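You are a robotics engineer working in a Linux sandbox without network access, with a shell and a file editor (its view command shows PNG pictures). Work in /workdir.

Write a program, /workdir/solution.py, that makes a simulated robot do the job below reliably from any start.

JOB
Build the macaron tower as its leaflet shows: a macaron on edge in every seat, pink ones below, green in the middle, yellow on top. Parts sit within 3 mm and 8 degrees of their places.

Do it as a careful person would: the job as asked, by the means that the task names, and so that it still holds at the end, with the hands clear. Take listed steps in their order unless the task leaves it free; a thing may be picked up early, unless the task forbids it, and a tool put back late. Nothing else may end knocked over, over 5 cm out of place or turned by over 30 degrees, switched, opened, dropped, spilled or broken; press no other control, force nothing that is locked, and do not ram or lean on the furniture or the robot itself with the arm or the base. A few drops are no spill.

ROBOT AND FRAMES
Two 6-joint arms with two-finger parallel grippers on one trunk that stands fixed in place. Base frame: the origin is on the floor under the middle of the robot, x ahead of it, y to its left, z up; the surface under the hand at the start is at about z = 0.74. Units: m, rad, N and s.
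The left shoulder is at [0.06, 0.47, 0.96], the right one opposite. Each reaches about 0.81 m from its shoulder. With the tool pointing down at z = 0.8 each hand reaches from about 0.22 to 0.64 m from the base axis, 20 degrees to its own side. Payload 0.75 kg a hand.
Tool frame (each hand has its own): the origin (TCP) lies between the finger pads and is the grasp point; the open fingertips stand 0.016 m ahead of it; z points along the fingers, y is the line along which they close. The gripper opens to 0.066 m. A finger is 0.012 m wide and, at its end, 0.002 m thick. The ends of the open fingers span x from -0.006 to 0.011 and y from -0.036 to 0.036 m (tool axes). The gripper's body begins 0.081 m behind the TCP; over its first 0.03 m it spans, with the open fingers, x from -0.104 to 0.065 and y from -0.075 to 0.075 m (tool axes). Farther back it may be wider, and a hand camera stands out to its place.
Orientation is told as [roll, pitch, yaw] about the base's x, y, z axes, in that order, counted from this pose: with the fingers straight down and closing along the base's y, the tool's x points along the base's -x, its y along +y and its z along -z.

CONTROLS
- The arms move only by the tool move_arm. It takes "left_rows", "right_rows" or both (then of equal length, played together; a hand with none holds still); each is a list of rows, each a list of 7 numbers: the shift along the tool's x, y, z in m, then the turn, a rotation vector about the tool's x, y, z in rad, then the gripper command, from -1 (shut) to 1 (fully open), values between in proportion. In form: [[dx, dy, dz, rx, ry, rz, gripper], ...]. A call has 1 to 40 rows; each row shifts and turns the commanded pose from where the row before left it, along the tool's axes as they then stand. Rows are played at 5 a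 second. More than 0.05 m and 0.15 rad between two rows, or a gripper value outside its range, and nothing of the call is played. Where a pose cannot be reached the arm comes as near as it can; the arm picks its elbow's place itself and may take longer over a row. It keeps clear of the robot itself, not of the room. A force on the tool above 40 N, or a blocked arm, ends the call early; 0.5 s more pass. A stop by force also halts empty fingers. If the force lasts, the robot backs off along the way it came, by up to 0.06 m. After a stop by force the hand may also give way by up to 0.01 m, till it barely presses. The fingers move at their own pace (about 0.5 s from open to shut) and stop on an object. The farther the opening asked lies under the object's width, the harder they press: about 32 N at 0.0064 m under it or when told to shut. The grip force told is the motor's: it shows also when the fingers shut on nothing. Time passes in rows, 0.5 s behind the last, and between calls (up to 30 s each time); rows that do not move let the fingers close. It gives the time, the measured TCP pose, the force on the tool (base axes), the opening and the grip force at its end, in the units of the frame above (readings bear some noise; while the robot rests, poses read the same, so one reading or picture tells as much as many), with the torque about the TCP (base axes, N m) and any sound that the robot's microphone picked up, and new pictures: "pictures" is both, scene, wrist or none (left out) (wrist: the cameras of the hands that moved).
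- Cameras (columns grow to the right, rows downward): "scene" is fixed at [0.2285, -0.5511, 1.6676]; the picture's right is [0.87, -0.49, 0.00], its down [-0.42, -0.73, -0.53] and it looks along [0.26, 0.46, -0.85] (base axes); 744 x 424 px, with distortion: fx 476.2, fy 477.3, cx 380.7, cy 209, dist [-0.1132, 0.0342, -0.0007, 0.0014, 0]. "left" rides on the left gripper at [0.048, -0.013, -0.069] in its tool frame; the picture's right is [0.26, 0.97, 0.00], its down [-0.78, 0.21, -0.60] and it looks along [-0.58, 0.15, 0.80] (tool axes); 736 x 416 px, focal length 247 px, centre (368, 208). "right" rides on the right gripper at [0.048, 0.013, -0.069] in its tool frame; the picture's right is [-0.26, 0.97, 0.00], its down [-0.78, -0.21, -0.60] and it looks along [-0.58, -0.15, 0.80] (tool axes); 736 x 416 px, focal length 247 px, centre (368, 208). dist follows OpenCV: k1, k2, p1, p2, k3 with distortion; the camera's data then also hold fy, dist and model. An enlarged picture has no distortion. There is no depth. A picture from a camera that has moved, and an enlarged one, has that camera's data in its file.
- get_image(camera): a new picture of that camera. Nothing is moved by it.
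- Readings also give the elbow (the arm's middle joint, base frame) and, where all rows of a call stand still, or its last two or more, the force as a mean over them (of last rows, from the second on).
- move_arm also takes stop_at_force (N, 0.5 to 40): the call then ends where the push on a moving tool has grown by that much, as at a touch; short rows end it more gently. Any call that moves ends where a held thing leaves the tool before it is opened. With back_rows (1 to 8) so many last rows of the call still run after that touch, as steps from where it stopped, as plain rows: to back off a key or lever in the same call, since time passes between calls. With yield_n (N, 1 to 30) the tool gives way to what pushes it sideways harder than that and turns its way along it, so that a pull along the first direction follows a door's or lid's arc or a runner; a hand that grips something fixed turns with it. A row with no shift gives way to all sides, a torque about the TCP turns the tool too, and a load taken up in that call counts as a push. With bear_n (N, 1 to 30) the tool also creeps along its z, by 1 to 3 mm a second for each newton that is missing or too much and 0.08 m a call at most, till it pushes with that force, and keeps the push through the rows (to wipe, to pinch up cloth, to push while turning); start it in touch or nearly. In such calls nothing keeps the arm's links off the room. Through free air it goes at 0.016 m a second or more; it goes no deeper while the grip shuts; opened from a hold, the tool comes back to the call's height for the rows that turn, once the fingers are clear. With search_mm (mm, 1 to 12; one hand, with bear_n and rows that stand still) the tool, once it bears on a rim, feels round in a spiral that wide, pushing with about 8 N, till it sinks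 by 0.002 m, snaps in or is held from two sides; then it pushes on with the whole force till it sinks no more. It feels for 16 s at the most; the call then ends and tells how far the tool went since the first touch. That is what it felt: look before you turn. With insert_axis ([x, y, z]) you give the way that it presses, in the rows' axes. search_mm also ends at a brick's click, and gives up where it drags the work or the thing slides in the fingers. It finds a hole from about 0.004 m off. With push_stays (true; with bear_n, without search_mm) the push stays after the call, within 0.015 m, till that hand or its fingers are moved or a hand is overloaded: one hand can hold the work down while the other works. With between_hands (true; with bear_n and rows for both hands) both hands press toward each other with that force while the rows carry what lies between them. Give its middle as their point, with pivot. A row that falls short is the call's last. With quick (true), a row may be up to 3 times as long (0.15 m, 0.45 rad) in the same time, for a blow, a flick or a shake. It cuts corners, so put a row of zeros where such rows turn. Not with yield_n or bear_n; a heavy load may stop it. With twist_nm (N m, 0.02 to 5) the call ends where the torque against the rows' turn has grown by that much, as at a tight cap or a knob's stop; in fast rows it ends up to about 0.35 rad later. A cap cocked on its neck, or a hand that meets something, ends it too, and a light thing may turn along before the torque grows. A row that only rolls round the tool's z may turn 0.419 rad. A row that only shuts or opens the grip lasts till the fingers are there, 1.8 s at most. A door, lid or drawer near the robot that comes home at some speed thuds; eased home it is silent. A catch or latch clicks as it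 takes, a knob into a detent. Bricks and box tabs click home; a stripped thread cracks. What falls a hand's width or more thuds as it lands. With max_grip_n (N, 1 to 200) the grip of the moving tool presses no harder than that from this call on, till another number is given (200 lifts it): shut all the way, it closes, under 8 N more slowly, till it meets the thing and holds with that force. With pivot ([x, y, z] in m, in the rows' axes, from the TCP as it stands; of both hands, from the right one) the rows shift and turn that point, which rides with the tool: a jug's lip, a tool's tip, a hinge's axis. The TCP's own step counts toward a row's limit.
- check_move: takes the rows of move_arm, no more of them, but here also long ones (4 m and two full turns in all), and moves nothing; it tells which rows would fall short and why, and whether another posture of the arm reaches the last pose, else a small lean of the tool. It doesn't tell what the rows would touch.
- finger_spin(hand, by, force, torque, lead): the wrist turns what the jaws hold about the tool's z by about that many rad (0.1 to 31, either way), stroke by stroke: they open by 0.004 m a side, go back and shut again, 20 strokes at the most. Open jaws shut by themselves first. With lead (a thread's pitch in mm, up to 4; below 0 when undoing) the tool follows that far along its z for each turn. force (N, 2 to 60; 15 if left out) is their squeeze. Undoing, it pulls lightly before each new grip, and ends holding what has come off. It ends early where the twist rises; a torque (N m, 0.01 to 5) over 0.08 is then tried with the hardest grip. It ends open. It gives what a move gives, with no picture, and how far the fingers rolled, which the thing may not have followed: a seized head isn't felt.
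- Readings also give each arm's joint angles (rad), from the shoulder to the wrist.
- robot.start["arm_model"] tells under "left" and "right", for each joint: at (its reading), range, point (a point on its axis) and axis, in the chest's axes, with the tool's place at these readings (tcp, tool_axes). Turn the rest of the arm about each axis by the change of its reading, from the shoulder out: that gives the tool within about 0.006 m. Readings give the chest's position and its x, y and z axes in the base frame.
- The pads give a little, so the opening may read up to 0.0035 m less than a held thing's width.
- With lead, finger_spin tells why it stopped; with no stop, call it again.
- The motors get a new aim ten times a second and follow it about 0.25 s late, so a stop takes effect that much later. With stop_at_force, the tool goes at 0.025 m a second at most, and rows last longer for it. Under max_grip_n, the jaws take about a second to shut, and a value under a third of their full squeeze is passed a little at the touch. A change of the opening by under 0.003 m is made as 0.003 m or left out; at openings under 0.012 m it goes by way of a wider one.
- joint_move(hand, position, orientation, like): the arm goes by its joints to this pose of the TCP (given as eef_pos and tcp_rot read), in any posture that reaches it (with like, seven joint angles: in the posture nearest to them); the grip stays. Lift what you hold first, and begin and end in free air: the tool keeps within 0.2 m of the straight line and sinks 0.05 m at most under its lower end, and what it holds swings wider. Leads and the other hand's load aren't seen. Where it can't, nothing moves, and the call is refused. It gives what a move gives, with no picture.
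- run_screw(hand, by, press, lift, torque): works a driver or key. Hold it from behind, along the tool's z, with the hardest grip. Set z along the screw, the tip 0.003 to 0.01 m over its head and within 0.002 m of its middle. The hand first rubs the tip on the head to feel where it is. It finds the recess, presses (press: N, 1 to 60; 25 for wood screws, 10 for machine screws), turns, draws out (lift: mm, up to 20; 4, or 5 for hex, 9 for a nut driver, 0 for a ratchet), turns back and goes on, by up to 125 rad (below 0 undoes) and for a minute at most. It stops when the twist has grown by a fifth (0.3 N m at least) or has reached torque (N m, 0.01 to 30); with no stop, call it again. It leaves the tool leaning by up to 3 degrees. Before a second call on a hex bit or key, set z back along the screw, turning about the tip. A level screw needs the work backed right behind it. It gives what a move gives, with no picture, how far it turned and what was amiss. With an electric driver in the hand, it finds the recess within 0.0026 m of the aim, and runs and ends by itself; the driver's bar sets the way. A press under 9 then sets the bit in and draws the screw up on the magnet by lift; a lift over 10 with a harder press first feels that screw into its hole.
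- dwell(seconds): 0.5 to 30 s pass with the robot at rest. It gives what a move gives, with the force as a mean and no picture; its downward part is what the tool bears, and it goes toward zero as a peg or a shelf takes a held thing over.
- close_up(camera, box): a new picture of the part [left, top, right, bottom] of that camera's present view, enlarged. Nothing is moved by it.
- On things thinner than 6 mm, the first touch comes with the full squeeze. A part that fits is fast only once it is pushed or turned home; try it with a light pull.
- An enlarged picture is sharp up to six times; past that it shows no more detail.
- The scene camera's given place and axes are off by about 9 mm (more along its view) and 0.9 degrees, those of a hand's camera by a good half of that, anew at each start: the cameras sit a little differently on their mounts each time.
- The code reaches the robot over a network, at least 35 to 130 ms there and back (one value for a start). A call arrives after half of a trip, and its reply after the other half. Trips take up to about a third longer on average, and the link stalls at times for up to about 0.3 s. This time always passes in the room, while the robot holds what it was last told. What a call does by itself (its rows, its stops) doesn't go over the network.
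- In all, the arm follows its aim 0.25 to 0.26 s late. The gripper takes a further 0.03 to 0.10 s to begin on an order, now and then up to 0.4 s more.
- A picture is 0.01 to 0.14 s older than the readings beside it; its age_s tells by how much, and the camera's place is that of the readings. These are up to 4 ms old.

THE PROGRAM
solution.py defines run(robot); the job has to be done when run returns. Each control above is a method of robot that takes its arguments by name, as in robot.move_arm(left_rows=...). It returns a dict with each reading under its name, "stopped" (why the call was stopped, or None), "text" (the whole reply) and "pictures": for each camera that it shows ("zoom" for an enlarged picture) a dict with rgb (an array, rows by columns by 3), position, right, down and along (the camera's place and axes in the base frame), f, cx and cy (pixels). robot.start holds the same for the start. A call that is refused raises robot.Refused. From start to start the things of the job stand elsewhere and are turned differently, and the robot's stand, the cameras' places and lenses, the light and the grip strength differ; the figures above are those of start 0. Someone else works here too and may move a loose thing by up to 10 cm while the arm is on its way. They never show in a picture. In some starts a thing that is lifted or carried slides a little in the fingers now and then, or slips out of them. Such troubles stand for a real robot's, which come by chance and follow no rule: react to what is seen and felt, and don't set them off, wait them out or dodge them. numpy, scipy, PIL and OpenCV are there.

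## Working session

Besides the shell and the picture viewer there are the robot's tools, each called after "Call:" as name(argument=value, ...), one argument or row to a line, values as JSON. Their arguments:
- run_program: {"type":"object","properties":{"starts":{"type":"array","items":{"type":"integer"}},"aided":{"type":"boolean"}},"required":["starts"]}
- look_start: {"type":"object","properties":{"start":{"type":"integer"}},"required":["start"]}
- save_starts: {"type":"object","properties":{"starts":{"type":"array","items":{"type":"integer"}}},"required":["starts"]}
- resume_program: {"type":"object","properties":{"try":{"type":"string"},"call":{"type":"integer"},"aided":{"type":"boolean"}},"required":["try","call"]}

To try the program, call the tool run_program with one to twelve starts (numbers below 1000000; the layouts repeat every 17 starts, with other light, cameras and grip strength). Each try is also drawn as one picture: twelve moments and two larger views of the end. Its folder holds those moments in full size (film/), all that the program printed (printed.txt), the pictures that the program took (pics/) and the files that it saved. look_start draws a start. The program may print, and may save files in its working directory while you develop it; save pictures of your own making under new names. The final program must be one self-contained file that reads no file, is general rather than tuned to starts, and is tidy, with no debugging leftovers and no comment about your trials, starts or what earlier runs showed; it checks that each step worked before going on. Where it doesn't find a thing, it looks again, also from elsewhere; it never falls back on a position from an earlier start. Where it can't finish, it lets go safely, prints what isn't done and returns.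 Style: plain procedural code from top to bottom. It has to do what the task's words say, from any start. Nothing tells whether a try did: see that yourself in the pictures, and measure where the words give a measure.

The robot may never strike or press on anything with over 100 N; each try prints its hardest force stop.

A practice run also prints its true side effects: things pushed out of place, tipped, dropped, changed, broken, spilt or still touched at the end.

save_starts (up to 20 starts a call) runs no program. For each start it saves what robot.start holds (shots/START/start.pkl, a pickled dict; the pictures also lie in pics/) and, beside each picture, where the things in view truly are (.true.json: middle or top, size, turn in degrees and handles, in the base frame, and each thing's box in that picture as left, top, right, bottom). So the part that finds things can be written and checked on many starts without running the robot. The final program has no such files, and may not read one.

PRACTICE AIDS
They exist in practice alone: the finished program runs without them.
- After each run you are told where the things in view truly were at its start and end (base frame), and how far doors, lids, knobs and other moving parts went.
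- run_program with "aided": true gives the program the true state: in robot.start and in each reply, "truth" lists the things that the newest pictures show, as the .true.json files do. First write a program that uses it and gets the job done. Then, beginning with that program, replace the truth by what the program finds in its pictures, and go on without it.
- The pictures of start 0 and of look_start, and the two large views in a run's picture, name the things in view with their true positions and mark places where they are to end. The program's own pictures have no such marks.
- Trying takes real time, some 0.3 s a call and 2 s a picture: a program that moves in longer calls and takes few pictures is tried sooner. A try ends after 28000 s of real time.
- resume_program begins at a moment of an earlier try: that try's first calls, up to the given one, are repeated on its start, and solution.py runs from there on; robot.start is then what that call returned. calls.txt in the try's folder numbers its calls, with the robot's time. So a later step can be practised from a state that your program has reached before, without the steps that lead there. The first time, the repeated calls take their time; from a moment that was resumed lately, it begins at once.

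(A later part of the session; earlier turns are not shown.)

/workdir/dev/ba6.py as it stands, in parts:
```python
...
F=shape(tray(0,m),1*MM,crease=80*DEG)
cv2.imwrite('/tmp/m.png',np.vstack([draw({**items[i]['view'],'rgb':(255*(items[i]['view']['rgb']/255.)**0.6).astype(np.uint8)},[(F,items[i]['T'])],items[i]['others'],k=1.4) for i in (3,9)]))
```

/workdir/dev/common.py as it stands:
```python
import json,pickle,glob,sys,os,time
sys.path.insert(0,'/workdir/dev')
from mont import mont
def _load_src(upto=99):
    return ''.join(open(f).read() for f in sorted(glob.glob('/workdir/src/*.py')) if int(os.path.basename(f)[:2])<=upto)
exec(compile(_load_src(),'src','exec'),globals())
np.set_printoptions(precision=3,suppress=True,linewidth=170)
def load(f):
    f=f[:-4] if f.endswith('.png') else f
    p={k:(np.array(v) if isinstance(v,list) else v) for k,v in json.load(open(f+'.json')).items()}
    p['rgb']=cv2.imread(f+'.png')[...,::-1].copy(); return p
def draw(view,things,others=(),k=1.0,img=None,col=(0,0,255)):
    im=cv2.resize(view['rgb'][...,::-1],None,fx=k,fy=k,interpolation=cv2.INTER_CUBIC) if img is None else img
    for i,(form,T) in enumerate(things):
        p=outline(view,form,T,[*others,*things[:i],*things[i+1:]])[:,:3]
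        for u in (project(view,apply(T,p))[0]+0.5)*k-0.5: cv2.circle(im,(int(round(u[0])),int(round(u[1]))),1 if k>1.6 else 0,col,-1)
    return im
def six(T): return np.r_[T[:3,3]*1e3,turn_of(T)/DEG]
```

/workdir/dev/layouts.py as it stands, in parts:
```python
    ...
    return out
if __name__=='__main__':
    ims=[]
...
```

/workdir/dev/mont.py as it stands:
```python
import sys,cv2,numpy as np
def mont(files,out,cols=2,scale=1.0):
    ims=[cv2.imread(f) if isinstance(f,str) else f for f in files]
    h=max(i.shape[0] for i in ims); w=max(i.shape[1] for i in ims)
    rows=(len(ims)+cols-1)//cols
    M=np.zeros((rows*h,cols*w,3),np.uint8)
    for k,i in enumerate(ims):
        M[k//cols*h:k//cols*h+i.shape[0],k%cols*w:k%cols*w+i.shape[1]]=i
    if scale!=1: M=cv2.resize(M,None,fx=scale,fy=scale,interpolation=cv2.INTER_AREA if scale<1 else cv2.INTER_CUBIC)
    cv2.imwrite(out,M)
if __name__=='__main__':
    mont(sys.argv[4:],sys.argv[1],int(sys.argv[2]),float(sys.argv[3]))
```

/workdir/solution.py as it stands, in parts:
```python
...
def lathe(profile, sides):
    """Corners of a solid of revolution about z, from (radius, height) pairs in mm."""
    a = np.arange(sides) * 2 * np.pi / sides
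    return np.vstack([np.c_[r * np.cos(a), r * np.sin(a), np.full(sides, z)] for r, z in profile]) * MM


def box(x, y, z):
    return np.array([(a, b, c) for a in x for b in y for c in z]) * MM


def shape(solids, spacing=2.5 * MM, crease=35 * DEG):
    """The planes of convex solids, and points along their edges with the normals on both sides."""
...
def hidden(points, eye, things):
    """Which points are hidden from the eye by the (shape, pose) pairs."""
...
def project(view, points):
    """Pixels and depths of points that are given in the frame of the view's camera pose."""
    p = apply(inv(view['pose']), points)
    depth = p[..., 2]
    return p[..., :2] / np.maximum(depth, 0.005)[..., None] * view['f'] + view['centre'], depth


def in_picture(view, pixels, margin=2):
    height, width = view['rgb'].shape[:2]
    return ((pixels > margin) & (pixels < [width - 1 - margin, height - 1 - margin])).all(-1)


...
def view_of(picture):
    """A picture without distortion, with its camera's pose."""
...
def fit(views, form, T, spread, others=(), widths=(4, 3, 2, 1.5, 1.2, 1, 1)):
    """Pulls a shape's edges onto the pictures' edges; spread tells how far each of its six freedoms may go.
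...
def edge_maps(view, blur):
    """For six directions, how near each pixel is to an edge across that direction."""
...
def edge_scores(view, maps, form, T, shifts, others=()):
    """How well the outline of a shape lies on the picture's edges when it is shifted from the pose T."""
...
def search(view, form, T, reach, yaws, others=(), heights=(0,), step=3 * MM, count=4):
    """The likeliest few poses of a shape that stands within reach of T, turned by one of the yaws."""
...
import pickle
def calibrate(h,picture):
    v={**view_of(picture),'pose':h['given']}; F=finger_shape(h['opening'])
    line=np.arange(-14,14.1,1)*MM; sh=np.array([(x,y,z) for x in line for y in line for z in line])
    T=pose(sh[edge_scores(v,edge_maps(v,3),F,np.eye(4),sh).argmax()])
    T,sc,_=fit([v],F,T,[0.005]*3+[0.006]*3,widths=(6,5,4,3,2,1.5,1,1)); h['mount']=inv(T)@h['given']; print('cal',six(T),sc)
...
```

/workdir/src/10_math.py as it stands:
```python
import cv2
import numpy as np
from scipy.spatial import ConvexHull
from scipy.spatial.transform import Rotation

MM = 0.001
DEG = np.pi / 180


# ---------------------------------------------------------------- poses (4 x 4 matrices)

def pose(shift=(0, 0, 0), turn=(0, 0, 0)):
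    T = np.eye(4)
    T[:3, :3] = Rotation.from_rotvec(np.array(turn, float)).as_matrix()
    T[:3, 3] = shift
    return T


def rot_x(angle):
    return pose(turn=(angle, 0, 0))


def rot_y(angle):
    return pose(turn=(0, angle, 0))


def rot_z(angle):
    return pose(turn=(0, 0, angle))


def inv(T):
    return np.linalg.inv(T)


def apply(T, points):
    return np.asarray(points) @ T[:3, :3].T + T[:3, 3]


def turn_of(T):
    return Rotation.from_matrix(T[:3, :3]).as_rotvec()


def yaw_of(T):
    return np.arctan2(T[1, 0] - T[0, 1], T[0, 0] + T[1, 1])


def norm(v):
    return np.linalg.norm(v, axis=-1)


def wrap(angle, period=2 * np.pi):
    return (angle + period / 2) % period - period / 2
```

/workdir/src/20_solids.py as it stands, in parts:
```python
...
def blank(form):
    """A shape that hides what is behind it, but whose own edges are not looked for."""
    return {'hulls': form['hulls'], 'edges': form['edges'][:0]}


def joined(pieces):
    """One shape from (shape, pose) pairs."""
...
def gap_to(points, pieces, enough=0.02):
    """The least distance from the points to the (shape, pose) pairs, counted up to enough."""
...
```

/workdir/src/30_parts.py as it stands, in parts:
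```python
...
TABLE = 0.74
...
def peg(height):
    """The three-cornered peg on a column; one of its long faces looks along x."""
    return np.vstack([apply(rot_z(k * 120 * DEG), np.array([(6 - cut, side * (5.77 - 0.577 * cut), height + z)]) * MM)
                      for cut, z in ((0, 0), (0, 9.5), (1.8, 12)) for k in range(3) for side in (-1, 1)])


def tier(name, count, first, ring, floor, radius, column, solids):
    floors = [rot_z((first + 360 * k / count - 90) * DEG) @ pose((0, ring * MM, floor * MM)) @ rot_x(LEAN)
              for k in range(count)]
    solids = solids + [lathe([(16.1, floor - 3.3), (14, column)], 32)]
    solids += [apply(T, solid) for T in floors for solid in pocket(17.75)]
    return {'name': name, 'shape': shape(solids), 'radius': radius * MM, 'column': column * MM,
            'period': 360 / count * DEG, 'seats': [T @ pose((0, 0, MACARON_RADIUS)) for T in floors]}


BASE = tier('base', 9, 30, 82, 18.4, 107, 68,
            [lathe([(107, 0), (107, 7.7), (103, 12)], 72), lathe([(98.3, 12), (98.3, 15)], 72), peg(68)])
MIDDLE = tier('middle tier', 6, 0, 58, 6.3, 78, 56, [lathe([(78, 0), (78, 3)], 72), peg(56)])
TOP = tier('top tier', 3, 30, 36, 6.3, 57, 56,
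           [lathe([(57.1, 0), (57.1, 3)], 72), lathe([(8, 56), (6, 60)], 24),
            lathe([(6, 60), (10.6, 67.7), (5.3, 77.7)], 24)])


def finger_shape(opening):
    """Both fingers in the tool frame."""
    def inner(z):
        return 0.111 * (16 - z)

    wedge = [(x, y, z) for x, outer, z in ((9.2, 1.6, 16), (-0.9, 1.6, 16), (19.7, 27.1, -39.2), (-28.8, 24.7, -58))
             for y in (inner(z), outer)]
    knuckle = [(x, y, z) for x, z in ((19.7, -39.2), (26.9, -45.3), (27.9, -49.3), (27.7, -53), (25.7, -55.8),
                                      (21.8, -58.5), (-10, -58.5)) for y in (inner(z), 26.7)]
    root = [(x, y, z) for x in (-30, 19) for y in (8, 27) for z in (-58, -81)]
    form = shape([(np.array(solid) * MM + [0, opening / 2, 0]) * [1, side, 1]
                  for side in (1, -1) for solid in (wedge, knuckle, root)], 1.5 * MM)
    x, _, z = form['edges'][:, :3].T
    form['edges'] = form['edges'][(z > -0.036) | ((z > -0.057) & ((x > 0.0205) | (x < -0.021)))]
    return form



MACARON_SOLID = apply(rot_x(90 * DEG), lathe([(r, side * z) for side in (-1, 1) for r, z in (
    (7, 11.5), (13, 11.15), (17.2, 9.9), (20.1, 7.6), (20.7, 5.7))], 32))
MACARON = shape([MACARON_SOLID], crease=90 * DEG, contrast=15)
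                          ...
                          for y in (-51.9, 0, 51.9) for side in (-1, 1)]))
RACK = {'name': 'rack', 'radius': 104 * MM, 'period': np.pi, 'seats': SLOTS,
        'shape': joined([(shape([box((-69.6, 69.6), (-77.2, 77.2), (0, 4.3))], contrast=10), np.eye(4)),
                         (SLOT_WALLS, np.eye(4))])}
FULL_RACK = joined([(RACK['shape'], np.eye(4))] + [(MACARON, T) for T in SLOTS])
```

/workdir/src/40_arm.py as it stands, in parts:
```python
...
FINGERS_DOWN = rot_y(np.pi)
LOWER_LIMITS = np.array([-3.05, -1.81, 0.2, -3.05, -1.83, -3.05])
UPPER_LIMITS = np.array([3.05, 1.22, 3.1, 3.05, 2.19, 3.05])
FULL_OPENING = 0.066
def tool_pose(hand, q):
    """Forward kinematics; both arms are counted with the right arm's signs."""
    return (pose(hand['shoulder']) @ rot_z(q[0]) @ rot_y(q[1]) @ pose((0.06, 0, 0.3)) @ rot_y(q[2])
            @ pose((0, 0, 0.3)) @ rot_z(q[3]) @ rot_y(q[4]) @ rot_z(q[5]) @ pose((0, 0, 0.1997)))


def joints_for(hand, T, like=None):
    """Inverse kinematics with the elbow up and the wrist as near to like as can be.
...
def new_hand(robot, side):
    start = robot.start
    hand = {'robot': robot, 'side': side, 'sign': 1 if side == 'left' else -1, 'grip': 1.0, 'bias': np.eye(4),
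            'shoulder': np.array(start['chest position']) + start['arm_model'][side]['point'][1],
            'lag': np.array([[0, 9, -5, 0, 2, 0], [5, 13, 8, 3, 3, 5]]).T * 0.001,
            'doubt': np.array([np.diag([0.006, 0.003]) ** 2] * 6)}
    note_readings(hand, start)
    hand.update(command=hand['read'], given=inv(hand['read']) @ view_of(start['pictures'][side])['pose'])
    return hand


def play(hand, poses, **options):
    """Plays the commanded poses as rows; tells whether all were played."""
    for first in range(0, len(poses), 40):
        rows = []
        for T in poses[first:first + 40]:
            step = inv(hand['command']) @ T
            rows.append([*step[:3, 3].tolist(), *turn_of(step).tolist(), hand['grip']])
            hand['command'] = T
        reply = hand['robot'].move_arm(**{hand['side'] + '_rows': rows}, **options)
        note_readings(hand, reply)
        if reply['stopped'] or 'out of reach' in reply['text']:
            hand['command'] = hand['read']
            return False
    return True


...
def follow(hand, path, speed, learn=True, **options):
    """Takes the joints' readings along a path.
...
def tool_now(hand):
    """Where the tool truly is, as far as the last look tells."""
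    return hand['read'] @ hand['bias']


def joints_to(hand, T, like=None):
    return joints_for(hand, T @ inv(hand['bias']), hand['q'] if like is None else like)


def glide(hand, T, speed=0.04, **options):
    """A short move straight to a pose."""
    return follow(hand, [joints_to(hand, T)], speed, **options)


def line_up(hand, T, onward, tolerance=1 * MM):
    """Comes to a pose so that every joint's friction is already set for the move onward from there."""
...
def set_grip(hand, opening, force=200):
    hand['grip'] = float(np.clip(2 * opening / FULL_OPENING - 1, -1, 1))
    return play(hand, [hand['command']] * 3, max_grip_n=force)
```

```bash
cd /workdir && python3 - <<'EOF'
s=open('src/30_parts.py').read()
a=s.index("def finger_shape"); b=s.index("MACARON_SOLID")
mac=s[b:]
s=s[:a]+mac+'''

def finger_solids(opening):
    """Both fingers in the tool frame."""
    def inner(z):
        return 0.111 * (16 - z)

    wedge = [(x, y, z) for x, outer, z in ((9.2, 1.6, 16), (-0.9, 1.6, 16), (19.7, 27.1, -39.2), (-28.8, 24.7, -58))
             for y in (inner(z), outer)]
    knuckle = [(x, y, z) for x, z in ((19.7, -39.2), (26.9, -45.3), (27.9, -49.3), (27.7, -53), (25.7, -55.8),
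                                      (21.8, -58.5), (-10, -58.5)) for y in (inner(z), 26.7)]
    root = [(x, y, z) for x in (-30, 19) for y in (8, 27) for z in (-58, -81)]
    return [(np.array(solid) * MM + [0, opening / 2, 0]) * [1, side, 1]
            for side in (1, -1) for solid in (wedge, knuckle, root)]


def finger_shape(opening):
    """The fingers, with those of their edges that the hand's own camera shows well."""
    form = shape(finger_solids(opening), 1.5 * MM)
    x, _, z = form['edges'][:, :3].T
    form['edges'] = form['edges'][(z > -0.036) | ((z > -0.057) & ((x > 0.0205) | (x < -0.021)))]
    return form


def hand_shape(opening):
    """The fingers with the gripper's body and the camera."""
    body = [box((-104, 65), (-40, 40), (-200, -81)), box((-40, 40), (-75, 75), (-111, -81)),
            box((35, 62), (-28, 28), (-81, -62))]
    return shape(finger_solids(opening) + body, 4 * MM)
'''
s=s.replace("""'period': 360 / count * DEG, 'seats'""","""'period': 360 / count * DEG, 'height': (column + 12) * MM,
            'seats'""")
s=s.replace("""            lathe([(6, 60), (10.6, 67.7), (5.3, 77.7)], 24)])
""","""            lathe([(6, 60), (10.6, 67.7), (5.3, 77.7)], 24)])
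TOP['height'] = 78 * MM
PEG = shape([peg(0)], 1 * MM, contrast=3)
""").replace("'period': np.pi, 'seats'","'period': np.pi, 'height': 48 * MM, 'seats'")
open('src/30_parts.py','w').write(s)
s=open('src/10_math.py').read()
s+='''

def raised(T, height):
    return pose((0, 0, height)) @ T


def azimuth_of(v):
    return np.arctan2(v[1], v[0])
'''
open('src/10_math.py','w').write(s)
s=open('src/40_arm.py').read()
s+='''

def strain(hand, T):
    """How near the joints come to their limits at a pose, or the wrist to being straight; over 1 is too near."""
    q = joints_to(hand, T, np.zeros(6))
    room = np.minimum(q - LOWER_LIMITS, UPPER_LIMITS - q) / [0.1, 0.1, 0.22, 1.3, 0.08, 0.2]
    return float(np.exp(1 - room.min()) + 0.7 * np.exp(-(q[4] / 0.3) ** 2))


def travel(hand, T, height, speed=0.2):
    """Goes up to a height, across, and down to a pose."""
    here = tool_now(hand)
    path = [joints_to(hand, raised(P, max(0, height - P[2, 3])), np.zeros(6)) for P in (here, T)]
    path = [q.clip(LOWER_LIMITS + [0, 0, 0.1, 0, 0, 0], UPPER_LIMITS - 0.04) for q in path]
    return follow(hand, path + [joints_to(hand, T, np.zeros(6))], speed)


def rest(hand, height, inward=10 * DEG):
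    """Folds the arm in front of its shoulder."""
    heading = pose((*hand['shoulder'][:2], 1.0)) @ rot_z(-hand['sign'] * inward)
    return travel(hand, heading @ pose((0.26, 0, 0)) @ FINGERS_DOWN, height)
'''
open('src/40_arm.py','w').write(s)
EOF
cat > src/50_seeing.py <<'EOF'


# ---------------------------------------------------------------- finding things

UPRIGHT_SPREAD = [0.01, 0.01, 0.004, 0.01, 0.01, 0.1]
FREE_SPREAD = [0.02] * 3 + [0.1] * 3
WELL_SEEN = 0.5


def calibrate(hand, picture):
    """Finds where the hand's camera truly sits, from the fingers in its picture."""
    view, fingers = {**view_of(picture), 'pose': hand['given']}, finger_shape(hand['opening'])
    line = np.arange(-16, 17) * MM
    shifts = np.array([(x, y, z) for x in line for y in line for z in line])
    T = pose(shifts[edge_scores(view, edge_maps(view, 3), fingers, np.eye(4), shifts).argmax()])
    T, score, _ = fit([view], fingers, T, [0.005] * 3 + [0.006] * 3, widths=(6, 5, 4, 3, 2, 1.5, 1, 1))
    hand['mount'] = inv(T) @ hand['given']
    trace('calibrate', hand['side'], T, score)
    return score > 0.55


def box_around(view, point, radius):
    """The part of a view that shows a ball, in the picture's proportions."""
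    size = np.array(view['rgb'].shape[1::-1])
    middle, depth = project(view, point)
    half = size / 2 * np.clip(2 * radius * view['f'] / max(depth, 0.05) / size[1], 1 / 6, 1)
    middle = middle.clip(half, size - half)
    return np.r_[middle - half, middle + half].round().astype(int).tolist()


def snapshot(hand, point=None, radius=None):
    """A view from the hand's camera; with a point and a radius, enlarged to that ball."""
    robot, side = hand['robot'], hand['side']
    if point is None:
        view = view_of(robot.get_image(camera=side)['pictures'][side])
    else:
        whole = {**hand['lens'], 'pose': tool_now(hand) @ hand['mount']}
        view = view_of(robot.close_up(camera=side, box=box_around(whole, point, radius))['pictures']['zoom'])
    hand['read'] = view['pose'] @ inv(hand['given'])
    hand['q'] = joints_for(hand, hand['read'], hand['q'])
    return {**view, 'pose': tool_now(hand) @ hand['mount']}


def locate(view, form, T, reach, yaws, others=(), heights=(-0.006, 0, 0.006), count=2):
    """The best fit of a shape near the pose T, and its score."""
    starts = search(view, form, T, reach, yaws, others, heights, 3 * MM if reach < 0.05 else 4 * MM, count)
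    fits = [fit([view], form, start, FREE_SPREAD, others, (6, 5, 4, 3, 2, 1.5, 1.2, 1)) for start in starts]
    return max(fits, key=lambda result: result[1])[:2]


def upright(T, height):
    return pose((T[0, 3], T[1, 3], height)) @ rot_z(yaw_of(T))


def all_yaws(kind):
    return np.arange(-kind['period'] / 2, kind['period'] / 2 - DEG, 0.9 * MM / kind['radius'] / 0.06)


def find_in_scene(robot, view, kind, form, middle, reach):
    """Where the scene camera shows a thing on the table, or None."""
    starts = search(view, form, pose((*middle, TABLE)), reach, all_yaws(kind), step=5 * MM, count=6)
    fits = [fit([view], form, T, UPRIGHT_SPREAD, widths=(3, 2, 1.5, 1.5, 1, 1)) for T in starts]
    for T, rough, _ in sorted(fits, key=lambda result: -result[1])[:3]:
        part = box_around(view, raised(T, 0.02)[:3, 3], 1.3 * kind['radius'])
        zoom = view_of(robot.close_up(camera='scene', box=part)['pictures']['zoom'])
        T, score = locate(zoom, form, T, 0.012, np.array([-6, 0, 6]) * DEG, heights=(0,))
        trace('scene', kind['name'], T, rough, score, view=zoom, form=form)
        if score > 0.45:
            return upright(T, TABLE)
    return None


def new_thing(kind, T):
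    thing = {**kind, 'pose': T, 'filled': [None] * len(kind['seats']), 'keyed': False}
    thing['group'] = [thing]
    return thing


def pieces_of(things, skip=None):
    """The (shape, pose) pairs of things and their macarons; those in a tier lie too loosely to be measured by."""
    pieces = []
    for thing in things:
        form = MACARON if thing['name'] == 'rack' else blank(MACARON)
        pieces += [(thing['shape'], thing['pose'])]
        pieces += [(form, thing['pose'] @ seat) for seat, colour in zip(thing['seats'], thing['filled'])
                   if colour and seat is not skip]
    return pieces


def move_group(thing, T):
    change = T @ inv(thing['pose'])
    for member in thing['group']:
        member['pose'] = change @ member['pose']


def look(hand, thing, others=(), far=False, radius=None):
    """Measures a thing against the hand, and gives the view, or None where it isn't seen.

    Things stand upright at a known height, so the rest of the difference is the error of the hand's readings."""
    view = snapshot(hand, *([raised(thing['pose'], 0.03)[:3, 3], radius] if radius else []))
    tool, known = tool_now(hand), thing['pose']
    form = joined([(piece, inv(known) @ T) for piece, T in pieces_of(thing['group'])])
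    others = [(finger_shape(hand['opening']), tool), *others]
    if hand.get('held') is not None:
        others.append((MACARON, tool @ hand['held']))
    T, score = locate(view, form, known, 0.018, np.array([-4, 0, 4]) * DEG, others)
    if far or score < WELL_SEEN:
        wide = locate(view, form, known, 0.13, all_yaws(thing), others, (-0.008, 0.008), 4)
        T, score = max((T, score), wide, key=lambda result: result[1])
    trace('look', thing['name'], inv(known) @ T, score, view=view, form=form, at=T, others=others)
    if score < WELL_SEEN or T[2, 2] < np.cos(12 * DEG):
        return None
    turned = abs(wrap(yaw_of(T) - yaw_of(known))) > 9 * DEG
    change = upright(T if turned else known, 0) @ inv(T)
    change[:3, 3] = tool[:3, 3] - change[:3, :3] @ tool[:3, 3]
    change = raised(change, known[2, 3] - (change @ T)[2, 3])
    thing['keyed'] &= not turned
    move_group(thing, change @ T)
    hand['bias'] = hand['bias'] @ inv(tool) @ change @ tool
    return {**view, 'pose': change @ view['pose']}


def viewpoint(hand, point, height, swing=0, back=0.11):
    """A pose from which the hand's camera shows a point between the open fingers."""
    away = point - hand['shoulder']
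    back = max(back, norm(away[:2]) - 0.53)
    return pose((*point[:2], height)) @ rot_z(azimuth_of(away) + swing) @ pose((-back, 0, 0)) @ FINGERS_DOWN


def safe_height(world):
    """A height at which the TCP takes a macaron over everything."""
    return max(thing['pose'][2, 3] + thing['height'] for thing in world['things']) + 0.07


def inspect(hand, world, thing):
    """Looks at a thing from some way off, and again from elsewhere till it is seen."""
    set_grip(hand, FULL_OPENING)
    for rise, swing in ((0, 0), (0.05, 0.5), (0.05, -0.5)):
        height = max(safe_height(world), 0.92) + rise
        travel(hand, viewpoint(hand, thing['pose'][:3, 3], height, swing), height)
        view = look(hand, thing, far=True)
        if view:
            return view
    return None


def read_key(hand, thing):
    """Turns a tier's pose by whole seats till the model's peg lies on the true one."""
    top = pose((0, 0, thing['column']))
    view = snapshot(hand, (thing['pose'] @ top)[:3, 3], 0.03)
    turns = [rot_z(angle) for angle in np.arange(0, 119 * DEG, thing['period'])]
    scores = [fit([view], PEG, thing['pose'] @ top @ turn, [0.001] * 3 + [0.005] * 3, widths=(5, 4, 3, 2, 1.5, 1.5))[1]
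              for turn in turns]
    thing['pose'] = thing['pose'] @ turns[np.argmax(scores)]
    thing['keyed'] = max(scores) > 1.2 * sorted(scores)[-2]
    trace('key', thing['name'], np.array(scores), view=view, form=PEG, at=thing['pose'] @ top)
    return thing['keyed']


def tint(view, T, others):
    """The middle colour of the shells of a macaron at the pose T, as logarithms of red, green and blue."""
    points = apply(T, MACARON_SOLID[MACARON_SOLID[:, 2] > 0] * 0.9)
    eye = view['pose'][:3, 3]
    pixels = project(view, points)[0]
    pixels = pixels[in_picture(view, pixels) & ~hidden(points, eye, others)].round().astype(int)
    return np.log(np.median(view['rgb'][pixels[:, 1], pixels[:, 0]], axis=0) + 1) if len(pixels) > 10 else None


def greenness(hand, view, rack):
    """For each macaron of a full rack, its place on the way from pink (0) by yellow to green (1)."""
    poses = [rack['pose'] @ seat for seat in rack['seats']]
    fingers = (finger_shape(hand['opening']), tool_now(hand))
    tints = [tint(view, T, [fingers] + [(MACARON, P) for P in poses if P is not T]) for T in poses]
    if any(value is None for value in tints):
        return None
    trace('tints', np.array(tints))
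    values = np.array(tints) @ [-1, 1, 0]
    return (values - values.min()) / np.ptp(values)


def see_held(hand, view):
    """Measures the macaron between the fingers; tells whether it is there."""
    view, fingers = {**view, 'pose': hand['mount']}, [(finger_shape(hand['opening']), np.eye(4))]
    line = np.arange(-12, 13, 1.5) * MM
    shifts = np.array([(x, 0, z) for x in line for z in line])
    start = hand['held']
    moved = pose(shifts[edge_scores(view, edge_maps(view, 2), MACARON, start, shifts, fingers).argmax()]) @ start
    T, score, _ = max((fit([view], MACARON, P, [0.003] * 3 + [0.03, 1e-4, 0.03], fingers) for P in (start, moved)),
                      key=lambda result: result[1])
    trace('held', inv(start) @ T, T[:3, 3], score, view=view, form=MACARON, at=T, others=fingers)
    if score > 0.4:
        hand['held'] = T
    return score > 0.4


def seat_error(hand, view, thing, index):
    """How far the macaron in a seat is from where it should be, as a share of what is allowed."""
    seat = thing['seats'][index]
    others = [(finger_shape(hand['opening']), tool_now(hand)), *pieces_of(thing['group'], seat)]
    T, score, _ = fit([view], MACARON, thing['pose'] @ seat, [0.003] * 3 + [0.08, 1e-4, 0.08], others)
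    off = inv(thing['pose'] @ seat) @ T
    trace('seated', thing['name'], index, off, score, view=view, form=MACARON, at=T, others=others)
    return max(norm(off[:3, 3]) / (3 * MM), norm(turn_of(off)) / (8 * DEG)) if score > 0.4 else np.inf
EOF
cat > src/60_macarons.py <<'EOF'


# ---------------------------------------------------------------- moving macarons

SOFT_GRIP = 3.5
# The tool's pose in the macaron's frame, its width, and the openings on the way to it and on letting it go.
BY_FACES = {'tool': FINGERS_DOWN @ pose((-4 * MM, 0, -17.5 * MM)), 'width': 23 * MM, 'before': 37 * MM, 'after': 29 * MM}
BY_RIM = {'tool': rot_z(90 * DEG) @ FINGERS_DOWN @ pose((-4 * MM, 0, -14 * MM)), 'width': 41 * MM,
          'before': 51 * MM, 'after': 47 * MM}


def best_way(hand, ways, opening, obstacles):
    """Of the ways (tool poses, penalty), the number of the one that suits the arm and leaves the hand most room."""
    points = hand_shape(opening)['edges'][:, :3]
    costs = np.array([max(strain(hand, T) for T in poses) + penalty for poses, penalty in ways])
    for k in np.argsort(costs)[:12]:
        at = np.vstack([apply(T, points) for T in ways[k][0]])
        gap = min(gap_to(at, obstacles), at[:, 2].min() - TABLE)
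        costs[k] += 0.5 * np.exp(-gap / (2.5 * MM)) - 100
    trace('way', costs.min() + 100)
    return costs.argmin()


def spins():
    """The turns that leave a macaron as it is."""
    return [(rot_z(flip) @ rot_y(spin), spin ** 2) for flip in (0, np.pi) for spin in np.arange(-50, 51, 10) * DEG]


def home_in(hand, thing, goal, back):
    """Brings the tool to the pose that goal(view) gives, from the side back of it; tells whether it got there."""
    for attempt in range(5):
        view = look(hand, thing)
        end = goal(view) if view else None
        if end is None:
            return False
        start = pose(back) @ end
        miss = inv(start) @ tool_now(hand)
        trace('miss', miss)
        if norm(miss[:3, 3]) > 0.05 or not line_up(hand, start, end):
            return False
        if norm(miss[:3, 3]) < 4 * MM and norm(turn_of(miss)) < 2.5 * DEG:
            done = all(glide(hand, pose(share * back) @ end) for share in (0.45, 0))
            trace('end', inv(end) @ tool_now(hand))
            return done
    return False


def back_off(hand, way, distances):
    start = tool_now(hand)
    return all(glide(hand, pose(way * distance) @ start, max(0.04, 2 * distance)) for distance in distances)


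def holds(hand, width):
    return abs(hand['opening'] - width) < 3.5 * MM


def take(hand, world, thing, index, hold):
    """Lifts a macaron out of its seat; tells whether it is in the hand."""
    seat = thing['seats'][index]
    place, up = thing['pose'] @ seat, (thing['pose'] @ seat)[:3, 2]
    ways = [([raised(place @ spin @ hold['tool'], height) for height in (0, 0.045)], penalty) for spin, penalty in spins()]
    grasp = spins()[best_way(hand, ways, hold['before'], pieces_of(world['things'], seat))][0] @ hold['tool']
    set_grip(hand, hold['before'])
    if not (travel(hand, pose(0.045 * up) @ place @ grasp, safe_height(world))
            and home_in(hand, thing, lambda view: thing['pose'] @ seat @ grasp, 0.022 * up)):
        return False
    set_grip(hand, 0, SOFT_GRIP)
    trace('grip', hand['opening'])
    if not holds(hand, hold['width']):
        set_grip(hand, hold['before'])
        back_off(hand, up, (0.025,))
        return False
    hand.update(held=inv(hold['tool']), colour=thing['filled'][index])
    thing['filled'][index] = None
    return back_off(hand, up, (0.012, 0.03)) and holds(hand, hold['width'])


def put(hand, world, thing, index, hold):
    """Sets the held macaron into a seat, and tells whether it sits well."""
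    seat = thing['seats'][index] @ pose((0, 0, 1.5 * MM))
    place, up = thing['pose'] @ seat, (thing['pose'] @ seat)[:3, 2]
    ways = [([pose(height * up) @ place @ spin @ inv(hand['held']) for height in (0, 0.045)], penalty)
            for spin, penalty in spins()]
    spin = spins()[best_way(hand, ways, hold['after'], pieces_of(world['things']))][0]

    def goal(view):
        return thing['pose'] @ seat @ spin @ inv(hand['held']) if see_held(hand, view) else None

    if not (travel(hand, pose(0.045 * up) @ place @ spin @ inv(hand['held']), safe_height(world))
            and home_in(hand, thing, goal, 0.021 * up)):
        return False
    set_grip(hand, hold['after'])
    thing['filled'][index], hand['held'] = hand['colour'], None
    back_off(hand, up, (0.012, 0.035))
    view = look(hand, thing)
    return bool(view) and seat_error(hand, view, thing, index) < 0.9


def fill(world, tier, colour, hold):
    """Fills the seats of a tier; each hand brings the macarons of its rack to the seats on its side."""
    def leftward(index):
        return -(tier['pose'] @ tier['seats'][index])[1, 3]

    seats = sorted(range(len(tier['seats'])), key=leftward)
    for hand, rack in zip(world['hands'], world['racks']):
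        for slot in [k for k, held in enumerate(rack['filled']) if held == colour]:
            seat = seats.pop(0)
            trace('=====', colour, hand['side'], slot, seat)
            if not (take(hand, world, rack, slot, hold) and put(hand, world, tier, seat, hold)):
                return False
        rest(hand, safe_height(world))
    return True
EOF
cat > src/70_tiers.py <<'EOF'


# ---------------------------------------------------------------- moving the base and the tiers

COLUMN_WIDTH = 28 * MM


def column_grasps(hand, thing):
    """Tool poses on a tier's column in its own frame, each with a penalty."""
    facing = azimuth_of(thing['pose'][:3, 3] - hand['shoulder']) - yaw_of(thing['pose'])
    return [(pose((0, 0, thing['column'] - 10 * MM)) @ rot_z(facing + swing) @ rot_y(-tilt) @ FINGERS_DOWN
             @ pose((-4 * MM, 0, -2 * MM)), 0.3 * tilt ** 2 + 0.1 * swing ** 2)
            for tilt in np.arange(0, 66, 5) * DEG for swing in np.arange(-60, 61, 15) * DEG]


def grip_column(hand, world, thing, grasp):
    set_grip(hand, 54 * MM)
    way = -(thing['pose'] @ grasp)[:3, 2]
    if not (travel(hand, pose(0.06 * way) @ thing['pose'] @ grasp, safe_height(world))
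            and home_in(hand, thing, lambda view: thing['pose'] @ grasp, 0.025 * way)):
        return False
    set_grip(hand, 0, 25)
    trace('grip', hand['opening'])
    return holds(hand, COLUMN_WIDTH)


def leave_column(hand):
    glide(hand, tool_now(hand), learn=False)
    set_grip(hand, 54 * MM)
    return back_off(hand, -tool_now(hand)[:3, 2], (0.02, 0.06))


def building_place(world):
    """The place nearest to both shoulders to which the base can slide without touching anything."""
    base = world['base']
    start = base['pose'][:3, 3]
    around = np.vstack([apply(thing['pose'], thing['shape']['edges'][:, :3])[:, :2]
                        for thing in world['things'] if thing is not base])
    least = min(base['radius'] + 0.02, norm(around - start[:2]).min() - 2 * MM)

    def free(place):
        return all(norm(around - (start + t * (place - start))[:2]).min() > least for t in np.linspace(0, 1, 20))

    places = [start] + [np.array([x, y, TABLE]) for x in np.arange(0.33, 0.7, 0.01) for y in np.arange(-0.2, 0.2, 0.01)]
    places.sort(key=lambda place: max(norm(place - hand['shoulder']) for hand in world['hands']))
    return next(place for place in places if free(place))


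def slide_base(hand, world):
    """Slides the base, which is too heavy to lift, to where both hands reach all its seats."""
    base = world['base']
    place = building_place(world)
    if norm(place - base['pose'][:3, 3]) < 0.02:
        return True
    grasps = column_grasps(hand, base)
    ways = [([base['pose'] @ grasp, pose(place - base['pose'][:3, 3]) @ base['pose'] @ grasp], penalty)
            for grasp, penalty in grasps]
    if grip_column(hand, world, base, grasps[best_way(hand, ways, 54 * MM, [])][0]):
        start, shift = tool_now(hand), building_place(world) - base['pose'][:3, 3]
        path = [joints_to(hand, pose(t * shift) @ start) for t in np.linspace(0, 1, int(norm(shift) / 0.04) + 2)[1:]]
        follow(hand, path, 0.03, learn=False)
        trace('slid', shift, (tool_now(hand) - start)[:3, 3], hand['reply']['stopped'], hand['reply'][hand['side'] + '_force'])
        move_group(base, pose((tool_now(hand) - start)[:3, 3] * [1, 1, 0]) @ base['pose'])
    leave_column(hand)
    return False


def watch(eye, hand, below, tier):
    """Measures from the other hand how the carried tier stands over the one below."""
    carrier = (hand_shape(hand['opening']), tool_now(hand))
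    expected = tool_now(hand) @ hand['carries']
    view = look(eye, below, [carrier, (tier['shape'], expected)], radius=0.11)
    if not view:
        return False
    others = [carrier, (finger_shape(eye['opening']), tool_now(eye))]
    T, score = locate(view, tier['shape'], expected, 0.021, np.array([-6, 0, 6]) * DEG, others, (-0.009, -0.003, 0.003, 0.009))
    trace('watch', inv(expected) @ T, score, view=view, form=tier['shape'], at=T, others=others)
    if score > WELL_SEEN:
        hand['carries'] = inv(tool_now(hand)) @ T
    return score > WELL_SEEN


def stack(hand, eye, world, tier, below):
    """Carries a tier onto the peg of the one below, while the other hand's camera watches."""
    if not (inspect(hand, world, tier) and (tier['name'] == TOP['name'] or read_key(hand, tier))):
        return False
    keys = [pose((0, 0, below['column'])) @ rot_z(k * 120 * DEG) for k in range(3)]
    choices = [(grasp, key, penalty) for grasp, penalty in column_grasps(hand, tier) for key in keys]
    ways = [([raised(T @ grasp, height) for T in (tier['pose'], below['pose'] @ key) for height in (0, 0.04)], penalty)
            for grasp, key, penalty in choices]
    grasp, key, _ = choices[best_way(hand, ways, 54 * MM, pieces_of([t for t in world['things'] if t is not tier]))]
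    if not grip_column(hand, world, tier, grasp):
        return False
    hand['carries'] = inv(tool_now(hand)) @ tier['pose']
    back_off(hand, np.array([0, 0, 1]), (0.015, 0.04))
    set_grip(eye, FULL_OPENING)
    travel(eye, viewpoint(eye, below['pose'][:3, 3], below['pose'][2, 3] + 0.17, 0, 0.25), safe_height(world))
    look(eye, below, far=True, radius=0.13)
    travel(hand, raised(below['pose'] @ key, 0.035) @ inv(hand['carries']), safe_height(world) + 0.02, 0.15)
    for attempt in range(5):
        if not watch(eye, hand, below, tier):
            return False
        end = below['pose'] @ key @ inv(hand['carries'])
        miss = inv(raised(below['pose'] @ key, 0.016)) @ tool_now(hand) @ hand['carries']
        trace('miss', miss)
        line_up(hand, raised(end, 0.016), end, 0.7 * MM)
        if norm(miss[:3, 3]) < 2.5 * MM and norm(turn_of(miss)) < 1.5 * DEG:
            break
    for height in (0.011, 0.006, 0.0):
        glide(hand, raised(end, height), learn=height > 0.01)
        trace('down', inv(raised(end, height)) @ tool_now(hand), hand['reply'][hand['side'] + '_force'])
        watch(eye, hand, below, tier)
        trace('off', inv(below['pose'] @ key) @ tool_now(hand) @ hand['carries'])
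    leave_column(hand)
    rest(hand, safe_height(world) + 0.07)
    hand['carries'] = inv(tool_now(hand)) @ below['pose'] @ key
    watch(eye, hand, below, tier)
    trace('off', inv(below['pose'] @ key) @ tool_now(hand) @ hand['carries'])
    tier.update(pose=below['pose'] @ key, group=below['group'])
    below['group'].append(tier)
    rest(eye, safe_height(world))
    return True
EOF
cat > src/90_run.py <<'EOF'


# ---------------------------------------------------------------- the job

def survey(robot, world):
    """Finds the parts with the scene camera."""
    for hand in world['hands']:
        rest(hand, 1.0, 65 * DEG)
    view = view_of(robot.get_image(camera='scene')['pictures']['scene'])
    things = []
    for kind, form, middle, reach in ((RACK, FULL_RACK, (0.5, 0.28), 0.28), (RACK, FULL_RACK, (0.5, -0.28), 0.28),
                                      (BASE, BASE['shape'], (0.55, 0), 0.28), (MIDDLE, MIDDLE['shape'], (0.6, 0), 0.49),
                                      (TOP, TOP['shape'], (0.6, 0), 0.49)):
        T = find_in_scene(robot, view, kind, form, middle, reach)
        if T is None:
            return False
        things.append(new_thing(kind, T))
    world.update(things=things, racks=things[:2], base=things[2], middle=things[3], top=things[4])
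    for hand in world['hands']:
        rest(hand, 1.0)
    return True


def sort_colours(world):
    values = []
    for hand, rack in zip(world['hands'], world['racks']):
        rack['filled'] = ['unknown'] * 9
        view = inspect(hand, world, rack)
        values += list(greenness(hand, view, rack))
        rest(hand, safe_height(world))
    trace('greenness', np.sort(values))
    colours = np.array(['pink'] * 9 + ['yellow'] * 3 + ['green'] * 6)[np.argsort(np.argsort(values))].tolist()
    world['racks'][0]['filled'], world['racks'][1]['filled'] = colours[:9], colours[9:]
    return True


def nearer_first(world, thing):
    return sorted(world['hands'], key=lambda hand: norm(thing['pose'][:3, 3] - hand['shoulder']))


def prepare_base(world):
    base = world['base']
    hand = nearer_first(world, base)[0]
    for _ in range(3):
        if inspect(hand, world, base) and slide_base(hand, world):
            break
    read_key(hand, base)
    rest(hand, safe_height(world))
    return True


def run(robot):
    world = {'hands': [new_hand(robot, side) for side in ('left', 'right')]}
    for hand in world['hands']:
        calibrate(hand, robot.start['pictures'][hand['side']])
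    steps = [('finding the parts', lambda: survey(robot, world)),
             ('sorting the macarons', lambda: sort_colours(world)),
             ('the base', lambda: prepare_base(world)),
             ('the pink macarons', lambda: fill(world, world['base'], 'pink', BY_FACES)),
             ('the middle tier', lambda: stack(*nearer_first(world, world['middle']), world, world['middle'], world['base'])),
             ('the green macarons', lambda: fill(world, world['middle'], 'green', BY_FACES)),
             ('the top tier', lambda: stack(*nearer_first(world, world['top']), world, world['top'], world['middle'])),
             ('the yellow macarons', lambda: fill(world, world['top'], 'yellow', BY_RIM))]
    for number, (name, step) in enumerate(steps):
        trace('#####', name)
        if not step():
            print('Not done:', ', '.join(name for name, _ in steps[number:]))
            return
    print('The tower is built.')
EOF
sed -i "s|hand.update(command=hand\['read'\], given=inv(hand\['read'\]) @ view_of(start\['pictures'\]\[side\])\['pose'\])|lens = view_of(start['pictures'][side])\n    hand.update(command=hand['read'], lens=lens, given=inv(hand['read']) @ lens['pose'])|" src/40_arm.py
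cat > dev/trace.py <<'EOF'


# ---- development only
import pickle, time, os
np.set_printoptions(precision=3, suppress=True, linewidth=200)
_T = {'n': 0, 'calls': 0, 'clock': 0, 'truth': None, 't0': time.time()}
def _fmt(x):
    if isinstance(x, np.ndarray) and x.shape == (4, 4):
        return '[%s | %s]' % (' '.join('%.1f' % v for v in x[:3, 3] * 1e3), ' '.join('%.1f' % v for v in turn_of(x) / DEG))
    if isinstance(x, (float, np.floating)): return '%.4g' % x
    return str(x).replace('\n', '')
def trace(*a, view=None, form=None, at=None, others=()):
    tag = ''
    if view is not None:
        _T['n'] += 1; tag = 'v%03d' % _T['n']
        at = a[2] if at is None else at
        with open(tag + '.pkl', 'wb') as f:
            small = lambda F: {'hulls': [(p.astype(np.float32), m, r) for p, m, r in F['hulls']], 'edges': F['edges'].astype(np.float32)}
            pickle.dump(dict(jpg=cv2.imencode('.png', view['rgb'])[1], view={k: view[k] for k in ('pose', 'f', 'centre')}, form=small(form), at=at, others=[(small(blank(F)), T) for F, T in others], what=str(a[:2])), f)
    print('%4d %4.0fs' % (_T['calls'], _T['clock']), *map(_fmt, a), tag, flush=True)
class _Spy:
    def __init__(s, r): s.r = r; s.start = r.start; s.Refused = r.Refused
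    def __getattr__(s, n):
        def f(**k):
            _T['calls'] += 1
            r = getattr(s.r, n)(**k); _T['clock'] = r.get('clock', _T['clock'])
            if r.get('truth'): _T['truth'] = r['truth']
            extra = [l for l in r['text'].split('\n') if l and not l.startswith(('clock', 'left_', 'right_', 'chest', 'left joints', 'right joints'))]
            if n == 'move_arm' and (extra or r['stopped']): trace('!!!', r['stopped'], extra)
            return r
        return f
_run = run
def run(robot):
    _run(_Spy(robot)); print('real %.0f s, cpu %.0f s' % (time.time() - _T['t0'], time.process_time()))
EOF
cat > dev/build.sh <<'EOF'
#!/bin/bash
cd /workdir; cat src/*.py dev/trace.py "$@" > solution.py; python3 -m py_compile solution.py
EOF
chmod +x dev/build.sh; dev/build.sh
cat > dev/show.py <<'EOF'
from common import *
def loadv(run,n):
    d=pickle.load(open(f'/workdir/runs/{run}/v{int(n):03d}.pkl','rb')); d['view']['rgb']=cv2.imdecode(d['jpg'],1); return d
if __name__=='__main__':
    ims=[]; k=float(os.environ.get('K',1)); cols=int(os.environ.get('C',2))
    for n in sys.argv[2:]:
        d=loadv(sys.argv[1],n); v=d['view']; v['rgb']=(255*(v['rgb']/255.)**0.75).astype(np.uint8)
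        im=draw(v,[(d['form'],d['at'])] if not os.environ.get('RAW') else [],d['others'],k=k); im=cv2.resize(im,(int(736*k),int(416*k))) if im.shape[1]!=int(736*k) or im.shape[0]!=int(416*k) else im
        cv2.putText(im,n,(5,20),0,0.7,(255,255,255),2); ims.append(im)
    while len(ims)%cols: ims.append(ims[0]*0)
    cv2.imwrite('/tmp/m.png',np.vstack([np.hstack(ims[i:i+cols]) for i in range(0,len(ims),cols)]))
EOF
sed -i 's/^exec(compile(_load_src()/def trace(*a,**k): pass\nexec(compile(_load_src()/' dev/common.py
```

```text
(no output)
```

Call:
run_program(
  starts=[4],
  aided=true,
)

```text
start 4: the program crashed; ended at 65 s after 17 calls; force stops 0; side effects: none; picture: runs/014_start4/film.png
truly, at the start (base frame, m): tower base middle [0.535, 0.028, 0.78], turned 102.0 degrees; middle tier middle [0.739, 0.259, 0.774], turned 90.0 degrees; top tier middle [0.616, -0.228, 0.779], turned -131.0 degrees; macaron middle [0.384, 0.33, 0.768], turned 169.0 degrees; macaron middle [0.364, 0.228, 0.768], turned 169.0 degrees; macaron middle [0.419, 0.271, 0.768], turned 169.0 degrees; macaron middle [0.474, 0.313, 0.768], turned 169.0 degrees; macaron middle [0.464, 0.262, 0.768], turned 169.0 degrees; macaron middle [0.392, -0.273, 0.768], turned -170.0 degrees; macaron middle [0.428, -0.214, 0.768], turned -170.0 degrees; macaron middle [0.446, -0.316, 0.768], turned -170.0 degrees; macaron middle [0.491, -0.309, 0.768], turned -170.0 degrees; macaron middle [0.374, 0.279, 0.768], turned 169.0 degrees; macaron middle [0.41, 0.22, 0.768], turned 169.0 degrees; macaron middle [0.455, 0.211, 0.768], turned 169.0 degrees; macaron middle [0.383, -0.222, 0.768], turned -170.0 degrees
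truly, at the end (base frame, m): tower base middle [0.535, 0.028, 0.78], turned 102.0 degrees; middle tier middle [0.739, 0.259, 0.774], turned 90.0 degrees; top tier middle [0.616, -0.228, 0.779], turned -131.0 degrees; macaron middle [0.384, 0.33, 0.768], turned 169.0 degrees; macaron middle [0.364, 0.228, 0.768], turned 169.0 degrees; macaron middle [0.419, 0.271, 0.768], turned 169.0 degrees; macaron middle [0.474, 0.313, 0.768], turned 169.0 degrees; macaron middle [0.464, 0.262, 0.768], turned 169.0 degrees; macaron middle [0.392, -0.273, 0.768], turned -170.0 degrees; macaron middle [0.428, -0.214, 0.768], turned -170.0 degrees; macaron middle [0.446, -0.316, 0.768], turned -170.0 degrees; macaron middle [0.491, -0.309, 0.768], turned -170.0 degrees; macaron middle [0.374, 0.279, 0.768], turned 169.0 degrees; macaron middle [0.41, 0.22, 0.768], turned 169.0 degrees; macaron middle [0.455, 0.211, 0.768], turned 169.0 degrees; macaron middle [0.383, -0.222, 0.768], turned -170.0 degrees
   0    0s calibrate left [1.0 -3.6 7.2 | 0.0 0.3 -0.2] 0.7177 
   0    0s calibrate right [0.2 -0.8 -0.1 | -0.2 -0.4 0.3] 0.7856 
   0    0s ##### finding the parts 
   4    9s scene rack [427.2 247.0 722.1 | -1.1 -0.0 -11.2] 0.6408 0.7727 v001
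   5    9s scene rack [441.2 -285.7 729.4 | -1.4 -0.1 8.8] 0.7504 0.7113 v002
   6    9s scene base [542.4 8.6 723.1 | -1.0 -0.1 -19.0] 0.682 0.6436 v003
   7    9s scene middle tier [747.8 236.9 719.4 | -1.1 -0.2 -30.7] 0.7028 0.7096 v004
   8    9s scene top tier [621.0 -248.9 727.4 | -1.0 -0.2 -11.1] 0.7128 0.7306 v005
  10   51s ##### sorting the macarons 
  13   55s look rack [-13.6 23.3 1.0 | 0.5 -0.1 1.1] 0.6806 v006
  13   55s tints [[4.828 4.212 4.357] [4.63  4.771 4.27 ] [4.984 4.407 4.575] [4.489 4.477 3.98 ] [4.898 4.297 4.437] [4.92  4.762 4.069] [4.5   4.511 4.007] [4.905 4.324 4.466] [4.848 4.263 4.437]] 
  17   65s look rack [-5.7 14.9 -2.0 | 0.4 2.2 -2.7] 0.7703 v007
Traceback (most recent call last):
  File "solution.py", line 1060, in run
    _run(_Spy(robot)); print('real %.0f s, cpu %.0f s' % (time.time() - _T['t0'], time.process_time()))
    ~~~~^^^^^^^^^^^^^
  File "solution.py", line 1023, in run
    if not step():
           ~~~~^^
  File "solution.py", line 1014, in <lambda>
    ('sorting the macarons', lambda: sort_colours(world)),
                                     ~~~~~~~~~~~~^^^^^^^
  File "solution.py", line 986, in sort_colours
    values += list(greenness(hand, view, rack))
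              ~~~~^^^^^^^^^^^^^^^^^^^^^^^^^^^^^
TypeError: 'NoneType' object is not iterable
```

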